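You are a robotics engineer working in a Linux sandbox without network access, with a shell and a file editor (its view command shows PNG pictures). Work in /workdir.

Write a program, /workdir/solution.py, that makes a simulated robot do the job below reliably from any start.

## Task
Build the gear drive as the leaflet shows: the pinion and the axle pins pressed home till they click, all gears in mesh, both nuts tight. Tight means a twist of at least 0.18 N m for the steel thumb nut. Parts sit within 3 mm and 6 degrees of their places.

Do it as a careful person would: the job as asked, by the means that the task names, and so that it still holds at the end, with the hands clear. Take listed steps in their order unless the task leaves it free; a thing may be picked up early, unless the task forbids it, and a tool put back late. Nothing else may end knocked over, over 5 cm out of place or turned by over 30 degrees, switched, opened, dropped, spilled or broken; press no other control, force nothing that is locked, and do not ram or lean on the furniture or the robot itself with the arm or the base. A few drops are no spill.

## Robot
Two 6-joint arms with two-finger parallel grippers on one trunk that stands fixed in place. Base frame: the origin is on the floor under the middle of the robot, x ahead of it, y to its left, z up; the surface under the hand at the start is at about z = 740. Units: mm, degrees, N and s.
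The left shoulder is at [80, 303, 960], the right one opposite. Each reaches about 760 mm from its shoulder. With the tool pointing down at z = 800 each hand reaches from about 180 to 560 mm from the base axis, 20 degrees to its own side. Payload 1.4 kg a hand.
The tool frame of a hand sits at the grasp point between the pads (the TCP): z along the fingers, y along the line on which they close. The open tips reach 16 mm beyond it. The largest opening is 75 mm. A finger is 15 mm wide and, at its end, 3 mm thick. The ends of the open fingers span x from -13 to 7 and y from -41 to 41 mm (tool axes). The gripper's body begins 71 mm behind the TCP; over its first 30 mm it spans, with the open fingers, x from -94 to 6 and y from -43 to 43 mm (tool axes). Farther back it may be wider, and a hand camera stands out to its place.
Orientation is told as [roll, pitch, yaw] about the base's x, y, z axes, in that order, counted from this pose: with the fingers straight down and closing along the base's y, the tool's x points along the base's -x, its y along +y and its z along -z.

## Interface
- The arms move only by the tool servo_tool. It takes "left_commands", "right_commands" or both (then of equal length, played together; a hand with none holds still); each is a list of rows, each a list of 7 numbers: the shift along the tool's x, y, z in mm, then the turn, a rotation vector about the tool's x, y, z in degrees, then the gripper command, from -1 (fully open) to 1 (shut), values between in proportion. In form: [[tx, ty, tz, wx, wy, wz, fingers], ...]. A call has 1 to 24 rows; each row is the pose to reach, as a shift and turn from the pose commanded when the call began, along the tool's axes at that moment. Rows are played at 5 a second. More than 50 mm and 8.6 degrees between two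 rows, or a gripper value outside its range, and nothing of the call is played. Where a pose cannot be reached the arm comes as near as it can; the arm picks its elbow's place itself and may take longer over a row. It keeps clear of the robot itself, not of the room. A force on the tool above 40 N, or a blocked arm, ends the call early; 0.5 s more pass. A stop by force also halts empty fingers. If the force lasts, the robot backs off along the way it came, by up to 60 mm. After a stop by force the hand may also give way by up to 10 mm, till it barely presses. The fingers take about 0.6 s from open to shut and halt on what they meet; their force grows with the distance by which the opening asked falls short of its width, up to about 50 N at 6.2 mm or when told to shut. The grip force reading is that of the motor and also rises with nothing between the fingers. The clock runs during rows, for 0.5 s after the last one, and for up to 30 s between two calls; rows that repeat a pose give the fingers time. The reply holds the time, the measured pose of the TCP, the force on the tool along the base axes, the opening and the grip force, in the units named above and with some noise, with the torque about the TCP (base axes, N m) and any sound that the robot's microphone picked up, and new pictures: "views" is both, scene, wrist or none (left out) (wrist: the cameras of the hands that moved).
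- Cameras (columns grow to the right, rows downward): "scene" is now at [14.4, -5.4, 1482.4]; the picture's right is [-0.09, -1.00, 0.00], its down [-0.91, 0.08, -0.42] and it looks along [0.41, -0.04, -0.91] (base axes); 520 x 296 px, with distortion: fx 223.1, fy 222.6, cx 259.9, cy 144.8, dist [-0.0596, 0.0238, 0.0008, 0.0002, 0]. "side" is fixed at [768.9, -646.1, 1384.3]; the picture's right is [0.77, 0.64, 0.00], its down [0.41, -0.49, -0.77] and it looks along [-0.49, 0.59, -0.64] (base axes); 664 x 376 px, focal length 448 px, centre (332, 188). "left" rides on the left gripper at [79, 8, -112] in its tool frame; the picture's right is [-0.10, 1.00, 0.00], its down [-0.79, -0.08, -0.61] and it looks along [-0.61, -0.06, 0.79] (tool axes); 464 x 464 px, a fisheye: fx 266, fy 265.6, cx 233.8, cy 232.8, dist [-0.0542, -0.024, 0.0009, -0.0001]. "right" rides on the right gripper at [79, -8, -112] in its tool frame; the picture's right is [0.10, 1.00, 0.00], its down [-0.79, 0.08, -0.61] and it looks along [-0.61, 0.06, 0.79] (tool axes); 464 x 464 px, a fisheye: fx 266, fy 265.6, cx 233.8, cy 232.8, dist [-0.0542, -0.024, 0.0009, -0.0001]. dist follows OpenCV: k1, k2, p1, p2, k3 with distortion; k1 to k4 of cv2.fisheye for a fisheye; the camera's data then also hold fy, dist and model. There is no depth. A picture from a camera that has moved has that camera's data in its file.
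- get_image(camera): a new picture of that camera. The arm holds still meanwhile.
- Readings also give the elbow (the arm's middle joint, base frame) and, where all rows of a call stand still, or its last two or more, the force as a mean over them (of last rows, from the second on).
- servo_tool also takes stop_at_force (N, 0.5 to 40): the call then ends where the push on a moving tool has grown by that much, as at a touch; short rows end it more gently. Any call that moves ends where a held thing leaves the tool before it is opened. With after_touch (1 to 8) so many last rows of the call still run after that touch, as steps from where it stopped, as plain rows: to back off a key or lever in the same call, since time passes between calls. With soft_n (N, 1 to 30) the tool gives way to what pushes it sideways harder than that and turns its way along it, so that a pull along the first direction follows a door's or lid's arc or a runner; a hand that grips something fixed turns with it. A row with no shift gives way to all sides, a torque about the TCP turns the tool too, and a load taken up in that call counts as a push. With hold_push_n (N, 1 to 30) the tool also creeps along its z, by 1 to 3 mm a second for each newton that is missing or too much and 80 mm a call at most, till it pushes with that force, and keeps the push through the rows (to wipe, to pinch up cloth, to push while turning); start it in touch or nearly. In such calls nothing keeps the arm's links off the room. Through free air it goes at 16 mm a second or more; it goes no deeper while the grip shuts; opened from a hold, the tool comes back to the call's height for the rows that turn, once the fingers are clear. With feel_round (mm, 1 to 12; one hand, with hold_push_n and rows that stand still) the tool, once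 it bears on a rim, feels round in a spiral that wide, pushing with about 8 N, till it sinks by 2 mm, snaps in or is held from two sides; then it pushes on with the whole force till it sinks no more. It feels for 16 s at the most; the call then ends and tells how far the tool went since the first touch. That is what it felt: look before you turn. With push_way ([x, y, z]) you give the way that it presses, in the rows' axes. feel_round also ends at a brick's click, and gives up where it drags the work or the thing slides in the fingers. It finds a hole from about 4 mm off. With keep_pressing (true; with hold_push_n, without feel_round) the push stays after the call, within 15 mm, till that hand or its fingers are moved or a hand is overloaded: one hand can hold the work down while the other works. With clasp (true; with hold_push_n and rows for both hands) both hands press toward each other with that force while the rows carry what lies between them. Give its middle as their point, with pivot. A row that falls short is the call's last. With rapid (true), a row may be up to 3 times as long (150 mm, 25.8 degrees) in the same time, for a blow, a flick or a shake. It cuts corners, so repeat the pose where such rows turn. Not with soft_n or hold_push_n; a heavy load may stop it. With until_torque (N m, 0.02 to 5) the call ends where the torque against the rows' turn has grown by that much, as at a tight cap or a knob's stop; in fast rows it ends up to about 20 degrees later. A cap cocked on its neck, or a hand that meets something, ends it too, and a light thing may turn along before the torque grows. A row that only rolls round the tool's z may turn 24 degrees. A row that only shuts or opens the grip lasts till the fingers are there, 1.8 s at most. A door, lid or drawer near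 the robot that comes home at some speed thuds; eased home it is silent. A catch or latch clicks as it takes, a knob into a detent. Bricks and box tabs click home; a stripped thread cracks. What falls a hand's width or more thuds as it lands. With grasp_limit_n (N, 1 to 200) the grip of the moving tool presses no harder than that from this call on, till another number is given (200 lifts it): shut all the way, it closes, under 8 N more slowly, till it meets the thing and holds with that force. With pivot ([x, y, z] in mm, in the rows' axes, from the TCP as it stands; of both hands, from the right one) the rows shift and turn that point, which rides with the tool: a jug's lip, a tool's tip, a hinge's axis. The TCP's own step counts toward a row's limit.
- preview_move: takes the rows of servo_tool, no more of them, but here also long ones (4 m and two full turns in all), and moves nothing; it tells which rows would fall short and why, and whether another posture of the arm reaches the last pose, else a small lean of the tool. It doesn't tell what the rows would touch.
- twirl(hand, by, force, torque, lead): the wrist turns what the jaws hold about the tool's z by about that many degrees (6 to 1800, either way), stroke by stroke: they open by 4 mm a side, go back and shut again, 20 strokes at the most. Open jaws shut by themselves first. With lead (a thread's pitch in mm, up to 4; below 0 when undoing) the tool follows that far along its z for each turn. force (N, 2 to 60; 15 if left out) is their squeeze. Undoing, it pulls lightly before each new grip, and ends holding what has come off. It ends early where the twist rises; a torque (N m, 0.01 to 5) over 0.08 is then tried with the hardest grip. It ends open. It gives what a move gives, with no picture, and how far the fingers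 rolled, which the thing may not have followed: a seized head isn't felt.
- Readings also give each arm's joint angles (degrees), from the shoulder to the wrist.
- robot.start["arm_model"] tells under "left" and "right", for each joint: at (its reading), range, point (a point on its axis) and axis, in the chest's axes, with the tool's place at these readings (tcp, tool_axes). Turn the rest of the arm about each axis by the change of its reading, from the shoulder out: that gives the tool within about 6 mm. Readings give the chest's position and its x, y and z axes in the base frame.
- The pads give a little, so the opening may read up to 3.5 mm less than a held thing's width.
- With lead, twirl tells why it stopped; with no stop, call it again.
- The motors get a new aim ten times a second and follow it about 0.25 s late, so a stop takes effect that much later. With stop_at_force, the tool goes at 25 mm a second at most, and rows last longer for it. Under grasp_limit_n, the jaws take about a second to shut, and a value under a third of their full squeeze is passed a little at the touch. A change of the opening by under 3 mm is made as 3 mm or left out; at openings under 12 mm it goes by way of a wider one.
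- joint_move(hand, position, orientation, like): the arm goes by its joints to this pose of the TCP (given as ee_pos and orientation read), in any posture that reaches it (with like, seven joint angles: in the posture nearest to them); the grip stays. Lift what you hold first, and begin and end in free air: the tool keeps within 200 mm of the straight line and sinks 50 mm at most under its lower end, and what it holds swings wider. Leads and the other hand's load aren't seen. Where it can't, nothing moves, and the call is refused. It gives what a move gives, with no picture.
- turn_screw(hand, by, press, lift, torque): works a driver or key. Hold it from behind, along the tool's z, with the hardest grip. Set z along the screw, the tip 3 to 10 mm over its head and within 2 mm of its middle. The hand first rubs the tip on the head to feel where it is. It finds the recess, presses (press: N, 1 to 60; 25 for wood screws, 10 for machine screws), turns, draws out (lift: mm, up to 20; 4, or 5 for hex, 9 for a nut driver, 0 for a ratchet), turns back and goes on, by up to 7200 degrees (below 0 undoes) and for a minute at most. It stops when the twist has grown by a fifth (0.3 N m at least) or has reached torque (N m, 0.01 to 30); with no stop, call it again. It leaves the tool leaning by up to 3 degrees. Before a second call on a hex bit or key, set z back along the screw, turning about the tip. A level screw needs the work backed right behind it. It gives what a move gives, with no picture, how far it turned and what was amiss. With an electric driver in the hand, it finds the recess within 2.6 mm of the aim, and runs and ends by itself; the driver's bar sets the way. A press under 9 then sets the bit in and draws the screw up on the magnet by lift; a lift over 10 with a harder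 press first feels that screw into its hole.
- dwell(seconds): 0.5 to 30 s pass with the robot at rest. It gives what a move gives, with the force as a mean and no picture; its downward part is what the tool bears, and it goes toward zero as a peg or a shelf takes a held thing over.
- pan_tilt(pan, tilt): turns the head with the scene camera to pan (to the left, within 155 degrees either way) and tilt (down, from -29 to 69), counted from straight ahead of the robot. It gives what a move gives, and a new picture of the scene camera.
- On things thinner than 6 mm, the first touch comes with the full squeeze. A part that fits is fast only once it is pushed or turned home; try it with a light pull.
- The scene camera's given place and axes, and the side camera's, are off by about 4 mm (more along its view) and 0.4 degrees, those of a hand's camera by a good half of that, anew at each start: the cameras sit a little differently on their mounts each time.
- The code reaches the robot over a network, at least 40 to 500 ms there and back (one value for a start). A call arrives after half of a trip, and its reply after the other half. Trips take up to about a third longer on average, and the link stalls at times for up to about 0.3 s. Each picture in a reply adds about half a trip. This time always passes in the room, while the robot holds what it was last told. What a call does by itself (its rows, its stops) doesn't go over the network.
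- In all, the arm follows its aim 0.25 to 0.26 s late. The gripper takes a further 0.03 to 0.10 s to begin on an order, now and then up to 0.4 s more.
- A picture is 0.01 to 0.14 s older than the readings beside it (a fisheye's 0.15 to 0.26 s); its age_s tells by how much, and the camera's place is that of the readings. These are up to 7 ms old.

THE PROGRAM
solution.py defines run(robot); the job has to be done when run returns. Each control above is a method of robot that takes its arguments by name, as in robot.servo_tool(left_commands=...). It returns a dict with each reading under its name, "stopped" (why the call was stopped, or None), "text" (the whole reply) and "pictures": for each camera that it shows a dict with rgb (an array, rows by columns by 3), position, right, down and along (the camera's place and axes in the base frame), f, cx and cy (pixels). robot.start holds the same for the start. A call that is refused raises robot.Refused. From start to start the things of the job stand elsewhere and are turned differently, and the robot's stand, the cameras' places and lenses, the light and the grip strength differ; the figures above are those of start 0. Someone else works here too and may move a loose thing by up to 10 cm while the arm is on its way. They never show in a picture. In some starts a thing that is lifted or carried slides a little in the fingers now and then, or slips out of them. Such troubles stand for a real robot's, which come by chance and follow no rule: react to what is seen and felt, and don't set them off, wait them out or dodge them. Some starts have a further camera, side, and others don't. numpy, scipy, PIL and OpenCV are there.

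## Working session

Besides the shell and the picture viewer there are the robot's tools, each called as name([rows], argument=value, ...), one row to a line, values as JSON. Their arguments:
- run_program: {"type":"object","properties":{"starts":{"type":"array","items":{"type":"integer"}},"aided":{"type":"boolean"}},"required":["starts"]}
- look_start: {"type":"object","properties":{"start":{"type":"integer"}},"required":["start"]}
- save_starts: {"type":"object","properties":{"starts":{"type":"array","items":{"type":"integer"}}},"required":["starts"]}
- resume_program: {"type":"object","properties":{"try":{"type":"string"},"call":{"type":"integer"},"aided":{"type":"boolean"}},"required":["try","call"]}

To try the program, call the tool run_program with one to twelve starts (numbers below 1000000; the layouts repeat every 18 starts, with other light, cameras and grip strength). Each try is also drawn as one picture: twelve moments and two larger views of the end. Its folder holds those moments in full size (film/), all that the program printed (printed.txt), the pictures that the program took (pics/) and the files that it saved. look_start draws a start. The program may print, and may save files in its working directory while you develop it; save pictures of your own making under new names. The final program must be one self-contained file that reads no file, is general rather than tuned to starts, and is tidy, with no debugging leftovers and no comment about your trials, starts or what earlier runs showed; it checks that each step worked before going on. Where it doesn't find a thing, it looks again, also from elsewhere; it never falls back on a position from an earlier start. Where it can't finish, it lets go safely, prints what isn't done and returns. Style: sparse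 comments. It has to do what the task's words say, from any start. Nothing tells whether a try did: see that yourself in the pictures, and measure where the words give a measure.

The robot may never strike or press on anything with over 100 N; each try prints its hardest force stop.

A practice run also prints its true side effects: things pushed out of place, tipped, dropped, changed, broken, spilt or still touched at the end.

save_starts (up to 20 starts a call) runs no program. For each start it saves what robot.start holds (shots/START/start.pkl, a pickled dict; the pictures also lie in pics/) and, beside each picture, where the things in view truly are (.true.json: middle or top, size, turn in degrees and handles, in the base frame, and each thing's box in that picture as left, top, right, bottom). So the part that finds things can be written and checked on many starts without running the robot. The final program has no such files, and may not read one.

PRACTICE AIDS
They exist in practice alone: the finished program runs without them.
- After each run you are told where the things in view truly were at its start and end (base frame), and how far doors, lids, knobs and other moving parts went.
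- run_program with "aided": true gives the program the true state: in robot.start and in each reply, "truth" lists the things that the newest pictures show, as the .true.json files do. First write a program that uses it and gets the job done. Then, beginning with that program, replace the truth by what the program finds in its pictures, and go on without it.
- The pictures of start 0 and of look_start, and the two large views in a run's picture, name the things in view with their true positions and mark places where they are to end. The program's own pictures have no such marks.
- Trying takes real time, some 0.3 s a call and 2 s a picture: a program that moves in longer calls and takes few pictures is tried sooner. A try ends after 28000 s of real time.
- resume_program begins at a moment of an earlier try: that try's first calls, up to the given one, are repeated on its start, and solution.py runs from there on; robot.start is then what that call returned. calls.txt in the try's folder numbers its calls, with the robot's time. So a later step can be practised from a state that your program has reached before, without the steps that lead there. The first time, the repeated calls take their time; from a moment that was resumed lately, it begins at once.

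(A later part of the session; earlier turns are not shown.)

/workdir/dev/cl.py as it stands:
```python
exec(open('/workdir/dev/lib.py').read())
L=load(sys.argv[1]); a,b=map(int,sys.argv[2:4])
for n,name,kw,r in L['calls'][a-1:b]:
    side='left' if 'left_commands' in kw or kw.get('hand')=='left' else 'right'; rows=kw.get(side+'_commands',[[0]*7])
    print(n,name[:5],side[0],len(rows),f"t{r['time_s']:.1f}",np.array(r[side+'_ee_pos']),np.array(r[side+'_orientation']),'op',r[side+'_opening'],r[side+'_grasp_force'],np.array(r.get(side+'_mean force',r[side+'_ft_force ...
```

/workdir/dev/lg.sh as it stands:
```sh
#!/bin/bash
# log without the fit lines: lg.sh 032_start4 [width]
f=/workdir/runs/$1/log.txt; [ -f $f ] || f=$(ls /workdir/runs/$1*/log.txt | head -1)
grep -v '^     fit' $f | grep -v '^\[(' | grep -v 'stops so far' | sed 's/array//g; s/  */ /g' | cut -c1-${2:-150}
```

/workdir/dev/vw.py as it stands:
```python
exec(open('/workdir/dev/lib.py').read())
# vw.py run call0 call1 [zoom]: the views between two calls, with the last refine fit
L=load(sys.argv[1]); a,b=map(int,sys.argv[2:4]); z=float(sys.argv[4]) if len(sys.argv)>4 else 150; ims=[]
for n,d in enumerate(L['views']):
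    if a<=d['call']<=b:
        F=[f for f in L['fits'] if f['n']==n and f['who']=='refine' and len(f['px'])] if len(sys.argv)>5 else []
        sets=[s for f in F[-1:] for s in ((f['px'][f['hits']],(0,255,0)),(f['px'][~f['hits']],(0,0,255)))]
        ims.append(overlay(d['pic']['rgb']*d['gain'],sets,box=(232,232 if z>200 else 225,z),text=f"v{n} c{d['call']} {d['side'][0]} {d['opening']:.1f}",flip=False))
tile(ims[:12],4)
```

run_program(starts=[26,27,30,34,35,39,46,51])

```text
start 26: the program ran to its end; ended at 2606 s after 919 calls; force stops 0; side effects: none; picture: runs/037_start26/film.png
truly, at the start (base frame, mm): red gear motor middle [606.0, -114.0, 767.0], turned -56.0 degrees; yellow spacer middle [585.0, 249.0, 755.0], turned -116.0 degrees; yellow gear middle [658.0, 170.0, 765.0], turned -100.0 degrees; orange spacer middle [327.0, 319.0, 759.0], turned 62.0 degrees; orange gear middle [418.0, 366.0, 761.0], turned 48.0 degrees; blue spacer middle [674.0, 293.0, 763.0], turned 167.0 degrees; blue gear middle [617.0, 434.0, 757.0], turned -86.0 degrees; black sleeve middle [338.0, 198.0, 779.0], turned 0.0 degrees; black sleeve middle [414.0, 211.0, 779.0], turned 23.0 degrees; bridge bar middle [370.0, 90.0, 764.0], turned -90.0 degrees; white pinion middle [597.0, -192.0, 758.0], turned 152.0 degrees; axle pin middle [490.0, -110.0, 783.0], turned -90.0 degrees; axle pin middle [490.0, -160.0, 783.0], turned -90.0 degrees; axle pin middle [490.0, -210.0, 783.0], turned -90.0 degrees; steel thumb nut middle [469.0, -286.0, 755.0], turned 84.0 degrees; steel thumb nut middle [396.0, -242.0, 755.0], turned 97.0 degrees
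truly, at the end (base frame, mm): red gear motor middle [489.0, 28.0, 779.0], turned -89.0 degrees; yellow spacer middle [490.0, 90.0, 781.0], turned -161.0 degrees; yellow gear middle [490.0, 90.0, 803.0], turned -35.0 degrees; orange spacer middle [490.0, 126.0, 785.0], turned -69.0 degrees; orange gear middle [490.0, 126.0, 807.0], turned -99.0 degrees; blue spacer middle [491.0, 162.0, 789.0], turned 76.0 degrees; blue gear middle [491.0, 163.0, 811.0], turned -143.0 degrees; black sleeve middle [491.0, 203.0, 790.0], turned 74.0 degrees; black sleeve middle [489.0, -25.0, 790.0], turned -52.0 degrees; bridge bar middle [490.0, 90.0, 823.0], turned -91.0 degrees; white pinion middle [489.0, 53.0, 796.0], turned 54.0 degrees; axle pin middle [490.0, 90.0, 795.0], turned -50.0 degrees; axle pin middle [558.0, 176.0, 760.0], turned 86.0 degrees; axle pin middle [490.0, 127.0, 795.0], turned -95.0 degrees; steel thumb nut middle [489.0, -24.0, 832.0], turned -72.0 degrees; steel thumb nut middle [491.0, 204.0, 833.0], turned -176.0 degrees

start 27: the program ran to its end; ended at 1681 s after 616 calls; force stops 0; side effects: none; picture: runs/037_start27/film.png
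truly, at the start (base frame, mm): red gear motor middle [270.0, -174.0, 767.0], turned -21.0 degrees; yellow spacer middle [523.0, 192.0, 755.0], turned 40.0 degrees; yellow gear middle [522.0, 107.0, 765.0], turned 69.0 degrees; orange spacer middle [312.0, 51.0, 759.0], turned -32.0 degrees; orange gear middle [361.0, 253.0, 761.0], turned -101.0 degrees; blue spacer middle [352.0, 391.0, 763.0], turned -141.0 degrees; blue gear middle [420.0, 392.0, 757.0], turned -125.0 degrees; black sleeve middle [506.0, 302.0, 779.0], turned 95.0 degrees; black sleeve middle [418.0, 291.0, 779.0], turned -66.0 degrees; bridge bar middle [270.0, 40.0, 764.0], turned -90.0 degrees; white pinion middle [528.0, -284.0, 758.0], turned -111.0 degrees; axle pin middle [390.0, -160.0, 783.0], turned -90.0 degrees; axle pin middle [390.0, -210.0, 783.0], turned -90.0 degrees; axle pin middle [390.0, -260.0, 783.0], turned -90.0 degrees; steel thumb nut middle [334.0, -258.0, 755.0], turned -60.0 degrees; steel thumb nut middle [475.0, -13.0, 755.0], turned -152.0 degrees
truly, at the end (base frame, mm): red gear motor middle [390.0, -22.0, 779.0], turned -90.0 degrees; yellow spacer middle [390.0, 40.0, 781.0], turned -110.0 degrees; yellow gear middle [390.0, 40.0, 803.0], turned 102.0 degrees; orange spacer middle [390.0, 77.0, 785.0], turned -32.0 degrees; orange gear middle [390.0, 77.0, 807.0], turned -66.0 degrees; blue spacer middle [391.0, 113.0, 789.0], turned 145.0 degrees; blue gear middle [391.0, 113.0, 811.0], turned 178.0 degrees; black sleeve middle [390.0, 154.0, 790.0], turned -116.0 degrees; black sleeve middle [390.0, -74.0, 790.0], turned 58.0 degrees; bridge bar middle [390.0, 40.0, 823.0], turned -90.0 degrees; white pinion middle [390.0, 3.0, 796.0], turned -52.0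 degrees; axle pin middle [390.0, 77.0, 795.0], turned -70.0 degrees; axle pin middle [390.0, 40.0, 795.0], turned -95.0 degrees; axle pin middle [390.0, 113.0, 795.0], turned 135.0 degrees; steel thumb nut middle [390.0, -74.0, 832.0], turned -74.0 degrees; steel thumb nut middle [391.0, 154.0, 832.0], turned -159.0 degrees

start 30: the program ran to its end; ended at 2228 s after 763 calls; force stops 0; side effects: none; picture: runs/037_start30/film.png
truly, at the start (base frame, mm): red gear motor middle [620.0, -145.0, 767.0], turned 28.0 degrees; yellow spacer middle [645.0, 54.0, 755.0], turned -93.0 degrees; yellow gear middle [606.0, 143.0, 765.0], turned 23.0 degrees; orange spacer middle [404.0, -8.0, 759.0], turned 129.0 degrees; orange gear middle [441.0, 326.0, 761.0], turned 35.0 degrees; blue spacer middle [693.0, -21.0, 763.0], turned -37.0 degrees; blue gear middle [572.0, 308.0, 757.0], turned -21.0 degrees; black sleeve middle [517.0, 101.0, 779.0], turned -75.0 degrees; black sleeve middle [412.0, 40.0, 779.0], turned -109.0 degrees; bridge bar middle [370.0, -60.0, 764.0], turned -90.0 degrees; white pinion middle [337.0, -377.0, 758.0], turned -131.0 degrees; axle pin middle [490.0, -260.0, 783.0], turned -90.0 degrees; axle pin middle [490.0, -310.0, 783.0], turned -90.0 degrees; axle pin middle [490.0, -360.0, 783.0], turned -90.0 degrees; steel thumb nut middle [340.0, -254.0, 755.0], turned -122.0 degrees; steel thumb nut middle [459.0, -264.0, 755.0], turned -96.0 degrees
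truly, at the end (base frame, mm): red gear motor middle [490.0, -121.0, 779.0], turned -90.0 degrees; yellow spacer middle [490.0, -59.0, 781.0], turned -86.0 degrees; yellow gear middle [490.0, -59.0, 803.0], turned 0.0 degrees; orange spacer middle [491.0, -23.0, 785.0], turned 150.0 degrees; orange gear middle [491.0, -23.0, 807.0], turned 43.0 degrees; blue spacer middle [490.0, 14.0, 789.0], turned -13.0 degrees; blue gear middle [490.0, 13.0, 811.0], turned -43.0 degrees; black sleeve middle [490.0, -174.0, 790.0], turned -161.0 degrees; black sleeve middle [491.0, 54.0, 790.0], turned 99.0 degrees; bridge bar middle [490.0, -60.0, 823.0], turned -90.0 degrees; white pinion middle [490.0, -96.0, 796.0], turned 38.0 degrees; axle pin middle [491.0, 13.0, 795.0], turned -135.0 degrees; axle pin middle [490.0, -23.0, 795.0], turned 115.0 degrees; axle pin middle [490.0, -60.0, 795.0], turned -105.0 degrees; steel thumb nut middle [491.0, 54.0, 833.0], turned 108.0 degrees; steel thumb nut middle [490.0, -174.0, 832.0], turned -38.0 degrees

start 34: the program ran to its end; ended at 1884 s after 663 calls; force stops 0; side effects: none; picture: runs/037_start34/film.png
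truly, at the start (base frame, mm): red gear motor middle [461.0, -461.0, 767.0], turned -90.0 degrees; yellow spacer middle [594.0, 53.0, 755.0], turned -7.0 degrees; yellow gear middle [546.0, 306.0, 765.0], turned 60.0 degrees; orange spacer middle [393.0, 273.0, 759.0], turned 55.0 degrees; orange gear middle [694.0, 219.0, 761.0], turned 104.0 degrees; blue spacer middle [451.0, 239.0, 763.0], turned 113.0 degrees; blue gear middle [647.0, 135.0, 757.0], turned 159.0 degrees; black sleeve middle [326.0, 22.0, 779.0], turned 94.0 degrees; black sleeve middle [418.0, -139.0, 779.0], turned -12.0 degrees; bridge bar middle [370.0, -60.0, 764.0], turned -90.0 degrees; white pinion middle [516.0, -225.0, 758.0], turned 172.0 degrees; axle pin middle [490.0, -260.0, 783.0], turned -90.0 degrees; axle pin middle [490.0, -310.0, 783.0], turned -90.0 degrees; axle pin middle [490.0, -360.0, 783.0], turned -90.0 degrees; steel thumb nut middle [362.0, -427.0, 755.0], turned 31.0 degrees; steel thumb nut middle [582.0, -475.0, 755.0], turned 113.0 degrees
truly, at the end (base frame, mm): red gear motor middle [490.0, -122.0, 779.0], turned -88.0 degrees; yellow spacer middle [490.0, -60.0, 781.0], turned 24.0 degrees; yellow gear middle [490.0, -60.0, 803.0], turned 71.0 degrees; orange spacer middle [490.0, -23.0, 785.0], turned 109.0 degrees; orange gear middle [490.0, -23.0, 807.0], turned 112.0 degrees; blue spacer middle [491.0, 13.0, 789.0], turned 177.0 degrees; blue gear middle [490.0, 13.0, 811.0], turned 96.0 degrees; black sleeve middle [491.0, 54.0, 790.0], turned -147.0 degrees; black sleeve middle [490.0, -175.0, 790.0], turned -108.0 degrees; bridge bar middle [490.0, -60.0, 823.0], turned -90.0 degrees; white pinion middle [490.0, -97.0, 796.0], turned 178.0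 degrees; axle pin middle [490.0, -60.0, 795.0], turned -150.0 degrees; axle pin middle [490.0, -23.0, 795.0], turned 0.0 degrees; axle pin middle [490.0, 13.0, 795.0], turned -20.0 degrees; steel thumb nut middle [491.0, 54.0, 832.0], turned 48.0 degrees; steel thumb nut middle [490.0, -174.0, 832.0], turned 100.0 degrees

start 35: the program ran to its end; ended at 3693 s after 1092 calls; force stops 0; side effects: none; picture: runs/037_start35/film.png
truly, at the start (base frame, mm): red gear motor middle [461.0, -461.0, 767.0], turned -66.0 degrees; yellow spacer middle [234.0, 211.0, 755.0], turned -7.0 degrees; yellow gear middle [312.0, 321.0, 765.0], turned -78.0 degrees; orange spacer middle [550.0, 142.0, 759.0], turned -159.0 degrees; orange gear middle [397.0, 164.0, 761.0], turned 89.0 degrees; blue spacer middle [397.0, 272.0, 763.0], turned 62.0 degrees; blue gear middle [550.0, 264.0, 757.0], turned -154.0 degrees; black sleeve middle [502.0, 106.0, 779.0], turned -123.0 degrees; black sleeve middle [505.0, 159.0, 779.0], turned 34.0 degrees; bridge bar middle [270.0, -60.0, 764.0], turned -90.0 degrees; white pinion middle [581.0, -352.0, 758.0], turned 118.0 degrees; axle pin middle [390.0, -260.0, 783.0], turned -90.0 degrees; axle pin middle [390.0, -310.0, 783.0], turned -90.0 degrees; axle pin middle [390.0, -360.0, 783.0], turned -90.0 degrees; steel thumb nut middle [462.0, -224.0, 755.0], turned 12.0 degrees; steel thumb nut middle [564.0, -278.0, 755.0], turned -73.0 degrees
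truly, at the end (base frame, mm): red gear motor middle [391.0, -122.0, 779.0], turned -91.0 degrees; yellow spacer middle [390.0, -60.0, 781.0], turned 128.0 degrees; yellow gear middle [391.0, -60.0, 803.0], turned 171.0 degrees; orange spacer middle [391.0, -23.0, 785.0], turned 146.0 degrees; orange gear middle [391.0, -23.0, 807.0], turned 128.0 degrees; blue spacer middle [391.0, 13.0, 789.0], turned 17.0 degrees; blue gear middle [391.0, 13.0, 811.0], turned 34.0 degrees; black sleeve middle [390.0, -175.0, 790.0], turned 171.0 degrees; black sleeve middle [391.0, 53.0, 790.0], turned 24.0 degrees; bridge bar middle [390.0, -60.0, 823.0], turned -90.0 degrees; white pinion middle [391.0, -96.0, 796.0], turned -122.0 degrees; axle pin middle [391.0, -60.0, 795.0], turned -135.0 degrees; axle pin middle [390.0, 13.0, 795.0], turned -67.0 degrees; axle pin middle [391.0, -23.0, 795.0], turned -25.0 degrees; steel thumb nut middle [391.0, 54.0, 832.0], turned -17.0 degrees; steel thumb nut middle [390.0, -174.0, 832.0], turned 21.0 degrees

start 39: the program ran to its end; ended at 2291 s after 568 calls; force stops 0; side effects: none; picture: runs/037_start39/film.png
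truly, at the start (base frame, mm): red gear motor middle [619.0, -431.0, 767.0], turned -56.0 degrees; yellow spacer middle [356.0, 250.0, 755.0], turned -34.0 degrees; yellow gear middle [355.0, 321.0, 765.0], turned -132.0 degrees; orange spacer middle [524.0, 133.0, 759.0], turned 123.0 degrees; orange gear middle [499.0, 310.0, 761.0], turned -148.0 degrees; blue spacer middle [539.0, -52.0, 763.0], turned 151.0 degrees; blue gear middle [607.0, -2.0, 757.0], turned 88.0 degrees; black sleeve middle [582.0, -64.0, 779.0], turned -27.0 degrees; black sleeve middle [280.0, 38.0, 779.0], turned -122.0 degrees; bridge bar middle [320.0, -60.0, 764.0], turned -90.0 degrees; white pinion middle [621.0, -204.0, 758.0], turned 145.0 degrees; axle pin middle [440.0, -260.0, 783.0], turned -90.0 degrees; axle pin middle [440.0, -310.0, 783.0], turned -90.0 degrees; axle pin middle [440.0, -360.0, 783.0], turned -90.0 degrees; steel thumb nut middle [528.0, -218.0, 755.0], turned -66.0 degrees; steel thumb nut middle [486.0, -355.0, 755.0], turned 25.0 degrees
truly, at the end (base frame, mm): red gear motor middle [440.0, -122.0, 779.0], turned -90.0 degrees; yellow gear middle [355.0, 321.0, 765.0], turned -132.0 degrees; orange spacer middle [524.0, 133.0, 759.0], turned 123.0 degrees; orange gear middle [499.0, 310.0, 761.0], turned -148.0 degrees; blue spacer middle [539.0, -52.0, 763.0], turned 151.0 degrees; blue gear middle [607.0, -2.0, 757.0], turned 88.0 degrees; black sleeve middle [582.0, -64.0, 779.0], turned -27.0 degrees; black sleeve middle [280.0, 38.0, 779.0], turned -122.0 degrees; bridge bar middle [320.0, -60.0, 764.0], turned -90.0 degrees; white pinion middle [671.0, -193.0, 751.0], turned -75.0 degrees; axle pin middle [440.0, -260.0, 783.0], turned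 -90.0 degrees; axle pin middle [440.0, -310.0, 783.0], turned -90.0 degrees; axle pin middle [440.0, -360.0, 783.0], turned -90.0 degrees; steel thumb nut middle [528.0, -218.0, 755.0], turned -66.0 degrees; steel thumb nut middle [486.0, -355.0, 755.0], turned 25.0 degrees
the pinion there is no way to take the pinion to its place

start 46: the program ran to its end; ended at 1971 s after 694 calls; force stops 0; side effects: none; picture: runs/037_start46/film.png
truly, at the start (base frame, mm): red gear motor middle [552.0, -468.0, 767.0], turned -97.0 degrees; yellow spacer middle [409.0, 90.0, 755.0], turned -33.0 degrees; yellow gear middle [490.0, 222.0, 765.0], turned -175.0 degrees; orange spacer middle [407.0, 313.0, 759.0], turned -105.0 degrees; orange gear middle [685.0, 201.0, 761.0], turned -73.0 degrees; blue spacer middle [324.0, 8.0, 763.0], turned -4.0 degrees; blue gear middle [665.0, -89.0, 757.0], turned -142.0 degrees; black sleeve middle [639.0, 35.0, 779.0], turned -166.0 degrees; black sleeve middle [443.0, 313.0, 779.0], turned 12.0 degrees; bridge bar middle [370.0, -60.0, 764.0], turned -90.0 degrees; white pinion middle [604.0, -194.0, 758.0], turned 118.0 degrees; axle pin middle [490.0, -260.0, 783.0], turned -90.0 degrees; axle pin middle [490.0, -310.0, 783.0], turned -90.0 degrees; axle pin middle [490.0, -360.0, 783.0], turned -90.0 degrees; steel thumb nut middle [368.0, -284.0, 755.0], turned -112.0 degrees; steel thumb nut middle [592.0, -392.0, 755.0], turned 157.0 degrees
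truly, at the end (base frame, mm): red gear motor middle [490.0, -121.0, 779.0], turned -91.0 degrees; yellow gear middle [490.0, -60.0, 803.0], turned -144.0 degrees; orange gear middle [490.0, -23.0, 807.0], turned -55.0 degrees; blue spacer middle [490.0, 13.0, 789.0], turned 0.0 degrees; blue gear middle [490.0, 14.0, 811.0], turned -90.0 degrees; black sleeve middle [490.0, -175.0, 790.0], turned 176.0 degrees; black sleeve middle [491.0, 53.0, 790.0], turned 161.0 degrees; bridge bar middle [490.0, -60.0, 823.0], turned -90.0 degrees; white pinion middle [490.0, -96.0, 796.0], turned -18.0 degrees; axle pin middle [490.0, -60.0, 795.0], turned -145.0 degrees; axle pin middle [490.0, 13.0, 795.0], turned -20.0 degrees; axle pin middle [490.0, -23.0, 795.0], turned 135.0 degrees; steel thumb nut middle [491.0, 54.0, 832.0], turned -129.0 degrees; steel thumb nut middle [490.0, -174.0, 832.0], turned -22.0 degrees

start 51: the program ran to its end; ended at 1826 s after 661 calls; force stops 0; side effects: none; picture: runs/037_start51/film.png
truly, at the start (base frame, mm): red gear motor middle [543.0, -270.0, 767.0], turned 80.0 degrees; yellow spacer middle [224.0, 173.0, 755.0], turned -6.0 degrees; yellow gear middle [517.0, 322.0, 765.0], turned 37.0 degrees; orange spacer middle [367.0, 231.0, 759.0], turned -14.0 degrees; orange gear middle [564.0, -14.0, 761.0], turned 154.0 degrees; blue spacer middle [254.0, 312.0, 763.0], turned 123.0 degrees; blue gear middle [533.0, 79.0, 757.0], turned 131.0 degrees; black sleeve middle [473.0, -63.0, 779.0], turned -162.0 degrees; black sleeve middle [399.0, 212.0, 779.0], turned 172.0 degrees; bridge bar middle [270.0, -10.0, 764.0], turned -90.0 degrees; white pinion middle [321.0, -177.0, 758.0], turned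 -168.0 degrees; axle pin middle [390.0, -210.0, 783.0], turned -90.0 degrees; axle pin middle [390.0, -260.0, 783.0], turned -90.0 degrees; axle pin middle [390.0, -310.0, 783.0], turned -90.0 degrees; steel thumb nut middle [318.0, 49.0, 755.0], turned -89.0 degrees; steel thumb nut middle [283.0, -368.0, 755.0], turned 143.0 degrees
truly, at the end (base frame, mm): red gear motor middle [390.0, -71.0, 779.0], turned -91.0 degrees; yellow spacer middle [390.0, -10.0, 781.0], turned -110.0 degrees; yellow gear middle [390.0, -10.0, 803.0], turned 112.0 degrees; orange spacer middle [390.0, 26.0, 785.0], turned 153.0 degrees; orange gear middle [390.0, 27.0, 807.0], turned 27.0 degrees; blue spacer middle [390.0, 63.0, 789.0], turned 92.0 degrees; blue gear middle [390.0, 63.0, 811.0], turned -38.0 degrees; black sleeve middle [390.0, -125.0, 790.0], turned -103.0 degrees; black sleeve middle [390.0, 103.0, 790.0], turned -58.0 degrees; bridge bar middle [390.0, -10.0, 823.0], turned -90.0 degrees; white pinion middle [390.0, -46.0, 796.0], turned 101.0 degrees; axle pin middle [390.0, -10.0, 795.0], turned -92.0 degrees; axle pin middle [390.0, 63.0, 795.0], turned -55.0 degrees; axle pin middle [390.0, 27.0, 795.0], turned -50.0 degrees; steel thumb nut middle [390.0, -124.0, 833.0], turned -99.0 degrees; steel thumb nut middle [390.0, 104.0, 832.0], turned 2.0 degrees
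```

```bash
cd /workdir; dev/lg.sh 037_start26 120 | awk '/STEP axle pin 1/,/STEP the bridge bar/' | grep -v 'home' | cut -c1-110 | head -120
```

```text
STEP axle pin 1 483.6 143
 [143] plan True 43.47 right 90 25
 [150] grip [-1.42 -0.45 -0.6 ] [ 0.51 -0.03 0.6 ]
 [163] insert 0 [-0.41 0.18] -8.39 0.14 [-0.39 0.37 4.34]
 [165] heard: snap
 [168] inspect [0.01 0.17 1.13] 0.0 0.75
STEP axle pin 2 555.2 168
 [168] plan True 67.14 right 135 33
 [174] grip [ 1.23 -1.18 -0.93] [-0.18 0.31 0.87]
 [187] insert 0 [-0.41 0.4 ] -3.44 0.19 [ 0.42 -0.73 2.22]
 [189] heard: snap
 [192] inspect [-0.06 0. 0.34] 0.0 0.8
STEP axle pin 3 624.5 192
 [192] plan True 87.37 left 45 40
 [202] grip [ 1.96 -0.74 1.27] [-0.48 -0.69 0.51]
 [212] insert 0 [-0.37 0.23] 1.78 0.09 [-0.67 -4.52 8.44]
 [216] insert 1 [-0.9 0.04] 1.38 0.08 [-0.79 -5.68 10.97]
 [222] insert 2 [-0.03 1.46] 1.87 0.08 [-1.05 -5.96 12.32]
 [222] felt 1.87 [-2.62 -2.33 -0.12 0.05 0.02 -0. ]
 [228] insert 3 [1.68 5.82] 0.39 1.56 [-0.51 -2.13 5.5 ]
 [231] insert 4 [1.97 8.08] -5.55 1.42 [-0.16 -0.29 2.33]
 [240] inspect [-0.03 -0.03 -0.56] -0.0 0.3
 [241] inspect [ 0.23 -0.06 4.93] -0.0 0.55
 [247] grip [-1.63 -1.56 -0.11] [-0.09 -0.25 0.82]
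 [257] inspect [-0.09 -0.02 -0.05] -0.0 0.29
 [258] inspect [-0.05 -0.04 4.77] 0.0 0.3
 [260] inspect [-0.01 -0.03 10.26] -0.0 0.34
 [271] grip [-0.53 2.95 -1.15] [-0.29 -0.62 0.54]
 [275] TROUBLE the fingers did not close on the axle pin
 [282] grip [ 1.13 -1.31 -0.92] [-0.07 0.02 0.57]
 [286] TROUBLE the fingers did not close on the axle pin
 [296] grip [0.26 1.54 1.05] [0.2 0.74 0.44]
 [300] TROUBLE the fingers did not close on the axle pin
 [309] grip [0.7 0.96 1.29] [-0.93 -2.62 0.16]
 [313] TROUBLE the fingers did not close on the axle pin
 [325] grip [-1.17 -2.14 -5.84] [ 0.41 1.38 -0.01]
 [325] TROUBLE the fingers do not get down round the axle pin
 [334] grip [0.4 2.26 1.32] [0.24 1.24 0.21]
 [338] TROUBLE the fingers did not close on the axle pin
 [346] grip [ 0.06 -0.44 -0.71] [-0.13 -0.24 0.52]
 [350] TROUBLE the fingers did not close on the axle pin
 [359] grip [-0.38 -0.2 -0.24] [0.13 0.08 0.92]
 [363] TROUBLE the fingers did not close on the axle pin
 [370] grip [ 0.28 -0.57 -0.27] [ 0.17 -0.28 0.8 ]
 [380] inspect [ 0.14 -0.49 -0.02] 0.0 0.26
 [382] inspect [-0. -0.09 4.13] 0.0 0.27
 [383] inspect [ 0.17 -0.14 -2.33] 0.0 0.3
STEP the yellow spacer 1120.5 383
 [383] plan True 48.62 left 60 25
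 [389] grip [ 0.61 -1.65 -1.2 ] [0.23 0.05 0.53]
 [398] insert 0 [-0.17 0.67] -9.86 0.21 [-0.04 -0.03 0.49]
 [403] inspect [ 0.03 -0.17 0.41] -0.0 0.6
STEP the orange spacer 1176.4 403
 [403] plan True 45.34 left 135 0
 [409] grip [ 0.8 0.91 -0.53] [-0.49 0.27 3.52]
 [417] insert 0 [0.26 0.49] -7.71 0.14 [-0.04 -0.08 0.55]
 [422] inspect [-0.13 0.35 -0.25] -0.0 0.88
STEP the blue spacer 1235.1 422
 [422] plan True 92.61 left 90 40
 [433] grip [-1.41 -1.18 -1.52] [-0.03 -1.66 0.2 ]
 [444] insert 0 [1.12 0.58] -9.01 0.42 [ 0.09 -0.02 0.71]
 [449] inspect [-0.04 0.38 -0.73] 0.0 0.84
STEP the yellow gear 1310.5 449
 [449] plan True 88.54 left 60 40
 [457] grip [-1.1 -0.32 -1.74] [-0.21 -0.55 0.45]
 [471] insert 0 [ 0.57 -0.16] -9.52 0.42 [-0.23 -0.3 0.55]
 [476] inspect [-0.42 0.07 1.05] 55.2 0.54
STEP the orange gear 1386.3 476
 [476] plan True 31.08 left 105 0
 [483] grip [ 0.68 -0.63 -1.98] [-0.34 -0.44 4.4 ]
 [495] insert 0 [0.86 0.02] -8.18 0.04 [-0.08 -0.25 0.64]
 [499] inspect [ 0.17 -0.07 0.66] -8.26 0.62
STEP the blue gear 1451.7 499
 [499] plan True 47.88 left 225 -35
 [507] grip [ 0.36 0.43 -1.18] [ 1.71 -2.88 0.65]
 [515] insert 0 [-0.45 0.96] -9.78 0.26 [-0.03 -0.12 0.47]
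 [519] inspect [-0.12 0.61 -0.39] 17.0 0.83
 [521] inspect [-0.9 -0.54 0.91] 1.4 0.8
STEP sleeve 1 1521.3 521
 [521] plan True 33.22 left 90 0
 [527] grip [ 0.02 -0.35 -0.14] [0.23 0.02 0.73]
 [537] insert 0 [-0.96 0.21] -10.8 0.08 [ 0.46 -0.06 0.52]
 [541] inspect [-0. 0.14 0.12] 0.0 0.68
STEP sleeve 2 1583.3 541
 [541] plan True 46.84 left 150 -35
 [542] TROUBLE the sleeve is not where it was
 [545] plan True 47.56 left 135 25
 [550] grip [-0.99 0.94 -0.59] [-0.24 -0.13 0.61]
 [560] insert 0 [1.11 0.31] -8.62 0.29 [-0.29 0.2 0.59]
 [565] inspect [-0.34 0.62 -0.29] 0.0 0.91
STEP the bridge bar 1659.2 565
```

```bash
cd /workdir; dev/lg.sh 037_start39 120 | awk '/STEP the pinion/,0' | cut -c1-120 | head -50
```

```text
STEP the pinion 419.6 111
 [111] plan True 39.98 right 345 -16
 [114] TROUBLE the pinion is not where it was
 [117] plan True 65.02 right 345 -16
 [119] TROUBLE the pinion is not where it was
 [122] plan True 89.94 right 345 -16
 [124] TROUBLE the pinion is not where it was
 [127] plan False 30.72 right 105 25
 [132] TROUBLE the pinion is not where it was
 [135] plan False 35.02 right 75 25
 [143] grip [1.06 2.05 2.96] [-0.35 0.17 -0.43]
 [147] TROUBLE the fingers did not close on the pinion
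 [165] blob 0.34 [136.23 229.1 15.01]
 [169] stray 0.36 (([135.79, 229.3 , 19.47]), ([-0.01, 0.08, -1. ]))
 [169] blob 0.29 [ 97.8 235.74 15. ]
 [173] stray 0.36 (([135.79, 229.3 , 19.47]), ([-0.01, 0.08, -1. ]))
 [173] blob 0.21 [-105.32 -1.85 83.41]
 [180] stray 0.36 (([135.79, 229.3 , 19.47]), ([-0.01, 0.08, -1. ]))
 [180] plan False 474.27 right 180.0 -136.0
 [188] grip [ 0.88 0.49 -0.72] [ 0.07 -0. 0.8 ]
 [192] TROUBLE the fingers did not close on the pinion
 [210] blob 0.35 [ 89.4 234.96 15.29]
 [214] stray 0.33 False
 [214] blob 0.32 [-85.34 233.39 35.84]
 [220] stray 0.33 False
 [220] blob 0.32 [ 15.36 223.4 41.7 ]
 [227] stray 0.33 False
 [240] blob 0.36 [ 87.54 241.37 9.63]
 [244] stray 0.33 False
 [244] blob 0.36 [ 21.62 237.28 14.87]
 [248] stray 0.33 False
 [248] blob 0.34 [-86.23 240.02 16.26]
 [255] stray 0.39 (([-94.5 , 247.24, 14.9 ]), ([ 0.87, 0.29, -0.41]))
 [255] plan False inf None 0 0
 [255] TROUBLE there is no way to take the pinion to its place
 [270] blob 0.45 [132.97 232.82 12.52]
 [276] stray 0.35 (([136.42, 226.94, 12.08]), ([-0.2 , 0.98, -0.06]))
 [276] blob 0.35 [ 26.77 243.83 11.5 ]
 [280] stray 0.35 (([136.42, 226.94, 12.08]), ([-0.2 , 0.98, -0.06]))
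 [280] blob 0.35 [-92.29 244.08 17.66]
 [286] stray 0.4 (([-86.94, 253.53, 11.49]), ([-0.95, -0.31, 0.04]))
 [286] plan False inf None 0 0
 [286] TROUBLE there is no way to take the pinion to its place
 [305] blob 0.38 [131.61 236.14 11.59]
 [309] stray 0.33 False
 [309] blob 0.34 [ 72.21 237.36 11.95]
 [313] stray 0.33 False
 [313] blob 0.33 [-104.7 251.44 15.92]
 [319] stray 0.39 (([-112.79, 256.2 , 12.32]), ([ 0.97, -0.21, -0.08]))
 [319] plan False inf None 0 0
```

```bash
cd /workdir; python3 dev/vw.py 037_start39/ 100 147 200; cp v/a.png v/b.png; python3 dev/vw.py 037_start26/ 208 262 120; grep '^\[(' runs/037_start39/log.txt; dev/lg.sh 037_start39 120 | awk '/STEP the motor/,/STEP the pinion/' | cut -c1-100
```

```text
[('bridge bar', [0.0, -120.0]), ('yellow gear', [-382.0, -84.0]), ('orange gear', [-371.0, 60.0]), ('blue gear', [-58.0, 167.0]), ('yellow spacer', [-310.0, -83.0]), ('orange spacer', [-193.0, 84.0]), ('blue spacer', [-8.0, 100.0]), ('thumb nut', [159.0, 88.0]), ('thumb nut', [295.0, 47.0]), ('pinion', [145.0, 179.0]), ('axle pin', [200.0, 0.0]), ('axle pin', [300.0, 0.0]), ('axle pin', [250.0, 0.0]), ('sleeve', [5.0, 142.0]), ('sleeve', [-98.0, -160.0]), ('wooden ring', [-200.0, -116.0]), ('wooden ring', [-260.0, -116.0]), ('rests', [0.0, -120.0])]
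STEP the motor 154.2 41
 [54] blob 0.38 [109.5 247.24 33.86]
 [58] stray 0.33 False
 [58] blob 0.06 [-104.18 -5.81 35.92]
 [71] blob 0.47 [349.25 150.93 24.19]
 [72] plan False 35.88 right 0 25
 [81] grip [ 1.52 -0.81 -0.66] [-0.26 -0.06 0.77]
 [85] set down 0.0 [210. -99. 0.] 25.39
 [90] plan True 26.1 right 180 0
 [100] grip [0.92 0.25 0.66] [0.19 0.07 0.88]
 [107] insert 0 [0.62 0.1 ] -8.38 0.09 [-0.08 -0.15 2.44]
 [108] home [ 1.36 -0.68 0. ] 0.25 [ 0.61 -1.62 -0.19] 
 [108] home [ 1.36 -0.68 0. ] 0.25 [ 0.61 -1.62 -0.19] 
 [111] inspect [ 1.32 -0.47 -0.63] 0.05 0.88
STEP the pinion 419.6 111
```

View /workdir/v/b.png

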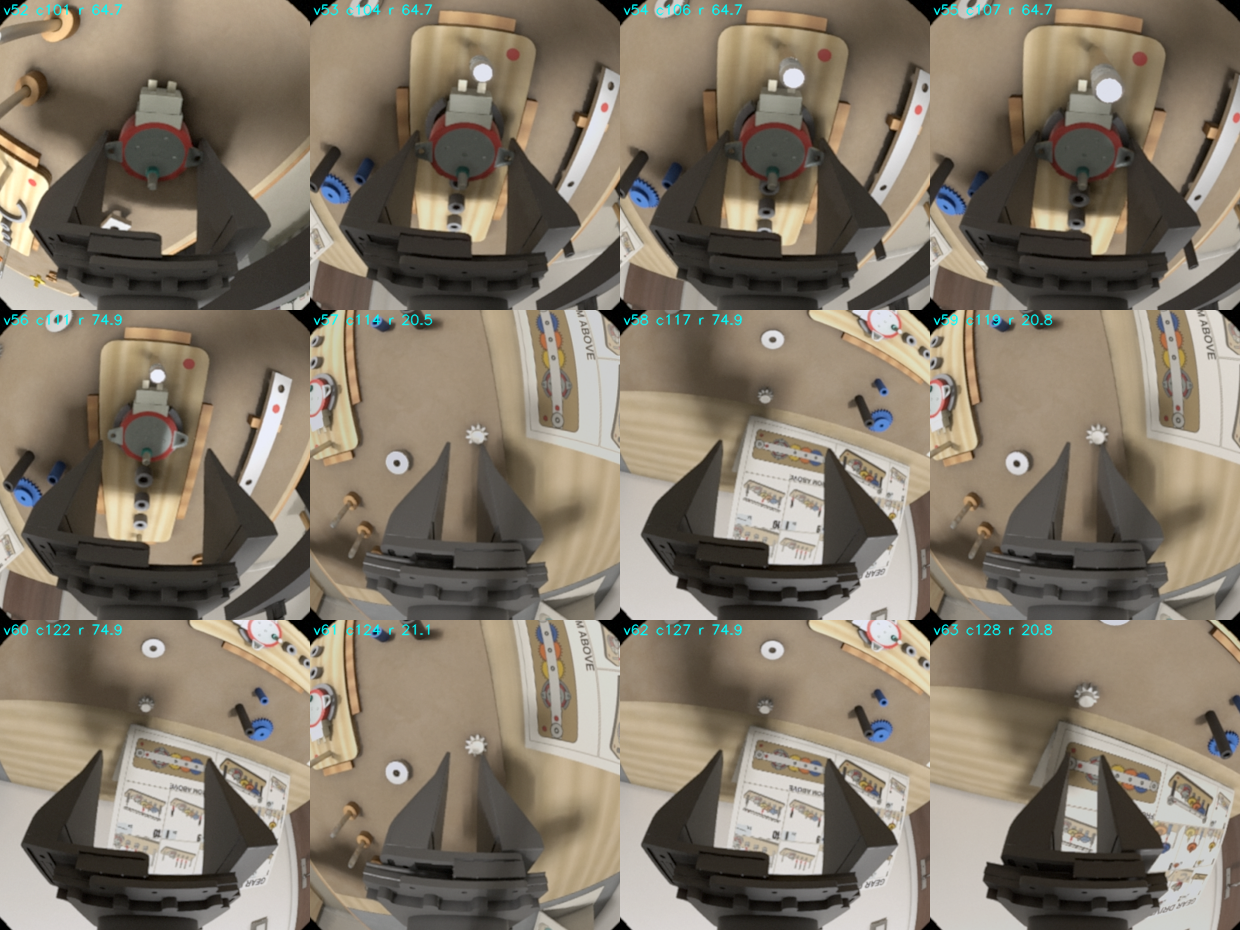

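View /workdir/v/a.png

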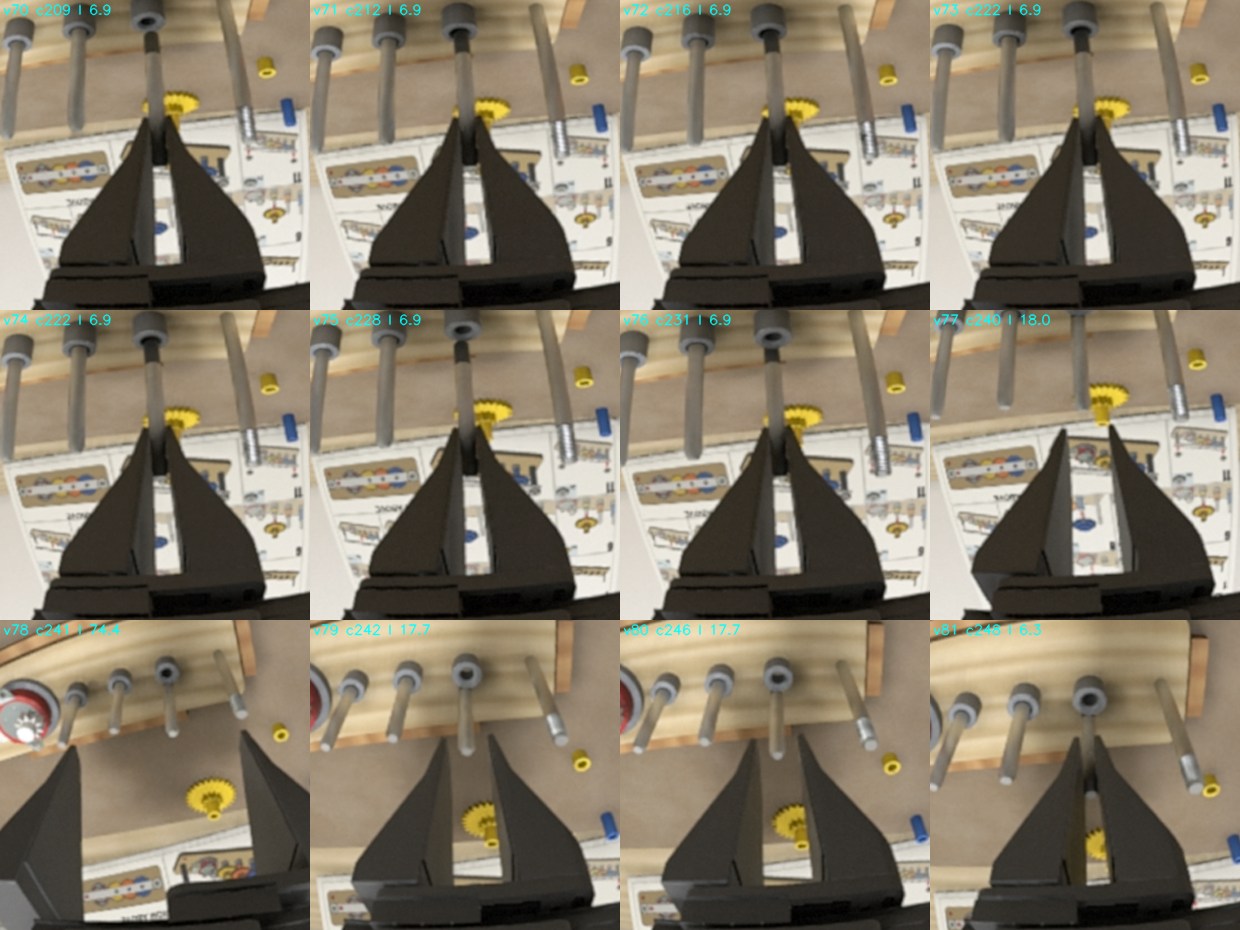

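```bash
cd /workdir; awk '/STEP axle pin 3/,/\[240\] inspect/' runs/037_start26/log.txt | sed 's/  */ /g' | cut -c1-150 | grep -v 'refine' | head -60; python3 dev/cl.py 037_start26/ 200 240 | sed 's/  */ /g'
```

```text
STEP axle pin 3 624.5 192
 [192] plan True 87.37 left 45 40
 fit v66 sight_plate 0/0 [0. 0. 0. 0. 0. 0.] sd [0.75 0.7 0.58 0.15 0.13 0.1 ]
 fit v67 sight_plate 11/11 [-0.29 0.2 0.21 -0.06 -0.03 0. ] sd [0.54 0.49 0.49 0.1 0.12 0.1 ]
 [202] grip [ 1.96 -0.74 1.27] [-0.48 -0.69 0.51]
 fit v68 sight_plate 19/19 [-0.61 0.3 0.37 -0.08 -0.06 -0. ] sd [0.49 0.44 0.5 0.11 0.13 0.1 ]
 fit v69 sight_plate 327/368 [-0.9 -0.29 -0.75 0.05 -0.06 -0.04] sd [0.33 0.3 0.29 0.09 0.09 0.05]
 fit v70 sight_plate 308/359 [-0.52 0.07 -0.15 -0.02 -0.04 -0.05] sd [0.3 0.28 0.25 0.09 0.08 0.05]
 fit v71 sight_plate 293/344 [ 0.04 0.27 0.3 -0.06 0.06 -0.03] sd [0.28 0.26 0.22 0.09 0.08 0.05]
 [212] insert 0 [-0.37 0.23] 1.78 0.09 [-0.67 -4.52 8.44]
 fit v72 sight_plate 286/344 [ 0. 0.09 0.05 -0.02 0.02 -0.01] sd [0.27 0.25 0.22 0.08 0.08 0.04]
 [216] insert 1 [-0.9 0.04] 1.38 0.08 [-0.79 -5.68 10.97]
 fit v73 sight_plate 295/346 [-0.24 -0.01 -0.12 -0.01 -0.01 -0.01] sd [0.26 0.24 0.21 0.08 0.07 0.04]
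 [222] insert 2 [-0.03 1.46] 1.87 0.08 [-1.05 -5.96 12.32]
 [222] felt 1.87 [-2.62 -2.33 -0.12 0.05 0.02 -0. ]
 fit v75 sight_plate 275/336 [-0.1 -0.25 -0.33 0.06 0.02 0.01] sd [0.26 0.23 0.21 0.08 0.08 0.05]
 [228] insert 3 [1.68 5.82] 0.39 1.56 [-0.51 -2.13 5.5 ]
 fit v76 sight_plate 275/326 [ 0.34 -0.02 0.07 0.02 0.03 0.01] sd [0.26 0.22 0.2 0.08 0.07 0.05]
 [231] insert 4 [1.97 8.08] -5.55 1.42 [-0.16 -0.29 2.33]
 [237] home [ 1.37 7.12 -2.74] 1.77 [-1.36 -2.9 31.03] 
 fit v77 sight_plate 313/358 [ 0.17 0.25 0.22 -0.05 -0.01 0.01] sd [0.26 0.24 0.22 0.07 0.07 0.04]
 [240] inspect [-0.03 -0.03 -0.56] -0.0 0.3
200 servo l 2 t647.1 [ 492.8 -151.7 839.7] [ 0.8 -38.5 -47.3] op 18.3 0.1 [-1.1 0.7 -0.1] -0.01 
201 servo l 14 t651.0 [ 493. -152. 811.] [ 0.7 -38.6 -47.2] op 18.3 0.0 [-0.34 -0.22 0.87] 0.02 
202 servo l 4 t652.5 [ 492.6 -151. 808.6] [ 0.7 -38.3 -47.2] op 18.3 0.0 [-0.7 0.47 0.51] 0.0 
203 servo l 4 t654.1 [ 492.4 -151.1 808.6] [ 0.6 -38.3 -47.1] op 6.9 52.8 [-1.05 0.23 1.36] 0.02 
204 servo l 10 t657.1 [ 490.8 -148.9 824.4] [ 0.4 -37.5 -46.9] op 6.9 53.2 [ 0.02 -0.53 -1.01] 0.0 
205 servo l 16 t661.3 [492.1 140.5 935.8] [ 2.2 -36.2 -8.8] op 6.9 52.8 [ 2.3 -0.9 -1. ] 0.0 
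206 servo l 16 t665.2 [486.7 166.6 842.6] [ 1.9 -37.4 -3. ] op 6.9 53.0 [-0.2 0.06 0.62] 0.01 
207 servo l 10 t668.1 [487.9 167. 834.2] [ 2.1 -37. -3.3] op 6.9 53.4 [-0.1 -0.5 0.2] -0.02 
208 servo l 10 t670.8 [488.7 167.8 836.1] [ 2.3 -37.6 -3.2] op 6.9 53.2 [-0.3 -1.2 0.8] 0.0 
209 servo l 2 t672.0 [488.7 167.8 836.1] [ 2.3 -37.6 -3.2] op 6.9 52.5 [-1. 0.5 -0.6] -0.03 
210 servo l 10 t674.9 [489.1 167.7 834.8] [ 2.3 -37.2 -3.3] op 6.9 52.8 [-0.6 -1.2 -0.7] -0.03 
211 servo l 10 t677.7 [489. 167.4 835.7] [ 2.3 -37.5 -3.2] op 6.9 53.0 [-0.1 -0.4 0. ] -0.04 
212 servo l 15 t681.4 [489.2 166.8 828.6] [ 2.2 -37.6 -3.2] op 6.9 53.2 [-4.53 0.6 8.44] -0.01 
213 servo l 5 t683.3 [484.7 168.4 834.6] [ 2.6 -36.6 -3.4] op 6.9 53.1 [-0.2 -0.6 -0.9] -0.01 
214 servo l 10 t686.1 [487.6 166.8 831. ] [ 2. -37.6 -2.9] op 6.9 52.7 [ 0. -0.9 0. ] -0.04 
215 servo l 10 t688.8 [488.9 167.7 834.3] [ 2.2 -37.6 -3. ] op 6.9 53.1 [0.3 0. 0.9] -0.03 
216 servo l 15 t692.5 [488.8 167.4 828. ] [ 2.2 -37.7 -2.9] op 6.9 53.0 [-5.69 0.71 10.97] 0.01 
217 servo l 5 t694.5 [484.5 169.6 833.5] [ 2.5 -36.8 -3.1] op 6.9 53.1 [-0.4 0. -0.9] -0.01 
218 servo l 10 t697.2 [490. 168.4 831.6] [ 2.4 -37.6 -3.3] op 6.9 53.0 [0.4 0.4 0.8] -0.03 
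219 servo l 10 t699.9 [489. 166. 832.7] [ 2.5 -37.3 -3.2] op 6.9 52.7 [-0.8 -0.2 -0.4] -0.04 
220 servo l 10 t702.6 [490.2 166.8 834.3] [ 1.8 -37.8 -3.2] op 6.9 52.8 [ 0.1 -0.5 1. ] 0.01 
221 servo l 10 t705.4 [489.9 166.9 832.4] [ 2.2 -37.5 -3. ] op 6.9 52.7 [ 0.6 -0.5 -0.3] -0.01 
222 servo l 14 t708.9 [490.5 166.6 828.7] [ 2.1 -37.6 -2.9] op 6.9 53.1 [-5.97 0.96 12.32] 0.01 
223 servo l 5 t711.0 [484.9 168.6 833.4] [ 2.5 -36.7 -3.1] op 6.9 52.5 [ 0.6 0.4 -0.1] -0.03 
224 servo l 10 t713.7 [490.2 167.3 836.6] [ 2.5 -37.6 -3.2] op 6.9 53.3 [-0.3 -0.1 -0.2] -0.01 
225 servo l 10 t716.4 [490.5 166.7 835.4] [ 1.8 -37.4 -3.1] op 6.9 53.1 [-0.3 -0.6 0.7] -0.03 
226 servo l 10 t719.1 [490.2 168.3 833.3] [ 2.4 -37.1 -3.3] op 6.9 52.8 [-0.9 -0.2 0.6] -0.02 
227 servo l 10 t721.9 [490.7 167.7 835.3] [ 1.9 -37.8 -2.9] op 6.9 53.0 [ 0.4 -0.4 -0.1] 0.01 
228 servo l 14 t725.4 [496.6 165.5 829. ] [ 1.5 -39. -2.5] op 6.9 53.1 [-2.14 0.48 5.5 ] -0.01 
229 servo l 5 t727.3 [492.1 167.4 835.3] [ 1.8 -38.1 -2.7] op 6.9 52.5 [ 0.3 -0.4 -2. ] 0.0 
230 servo l 10 t730.3 [492.8 167.3 835.6] [ 2.2 -37.7 -3. ] op 6.9 53.0 [-0.7 0.5 1. ] -0.05 
231 servo l 14 t733.8 [498.7 164.8 823.4] [ 1.7 -38.9 -2.6] op 6.9 53.3 [-0.29 0.16 2.33] -0.02 
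232 servo l 7 t736.1 [498.6 165.4 820.8] [ 1.8 -38.7 -2.6] op 6.9 53.1 [ 0.93 -0.9 1.18] 0.0 
233 servo l 7 t738.3 [495.7 162.9 813.6] [ 1.4 -38.4 -2.7] op 6.9 52.6 [-1.18 0.25 13.87] 0.0 
234 servo l 7 t740.4 [494.2 163.4 812.1] [ 1.5 -37.9 -2.8] op 6.9 53.0 [-1.29 0.89 17.64] 0.02 
235 servo l 7 t742.5 [491.2 164.4 809.1] [ 1.7 -37.6 -3. ] op 6.9 53.4 [-2.27 0.94 21.92] 0.0 
236 servo l 7 t744.7 [489. 164.8 804.8] [ 1.9 -37. -3.1] op 6.9 53.1 [-2.13 1.38 26.91] 0.03 
237 servo l 7 t746.8 [488.6 165. 804.3] [ 1.9 -36.9 -3.2] op 6.9 53.0 [-2.92 1.32 31.03] 0.02 
238 servo l 6 t748.7 [498.8 164.9 815. ] [ 1.3 -39.3 -2.2] op 6.9 52.6 [-1.2 -0.2 5.9] -0.01 
239 servo l 4 t750.3 [496.9 164.1 814. ] [ 1.1 -39.1 -2.2] op 18.0 0.2 [0.34 0.01 0.58] 0.01 
240 servo l 12 t753.4 [494.1 164.2 849.3] [ 1.2 -38.5 -2.4] op 18.0 0.0 [-0.03 -0.27 -1.03] 0.0 
```

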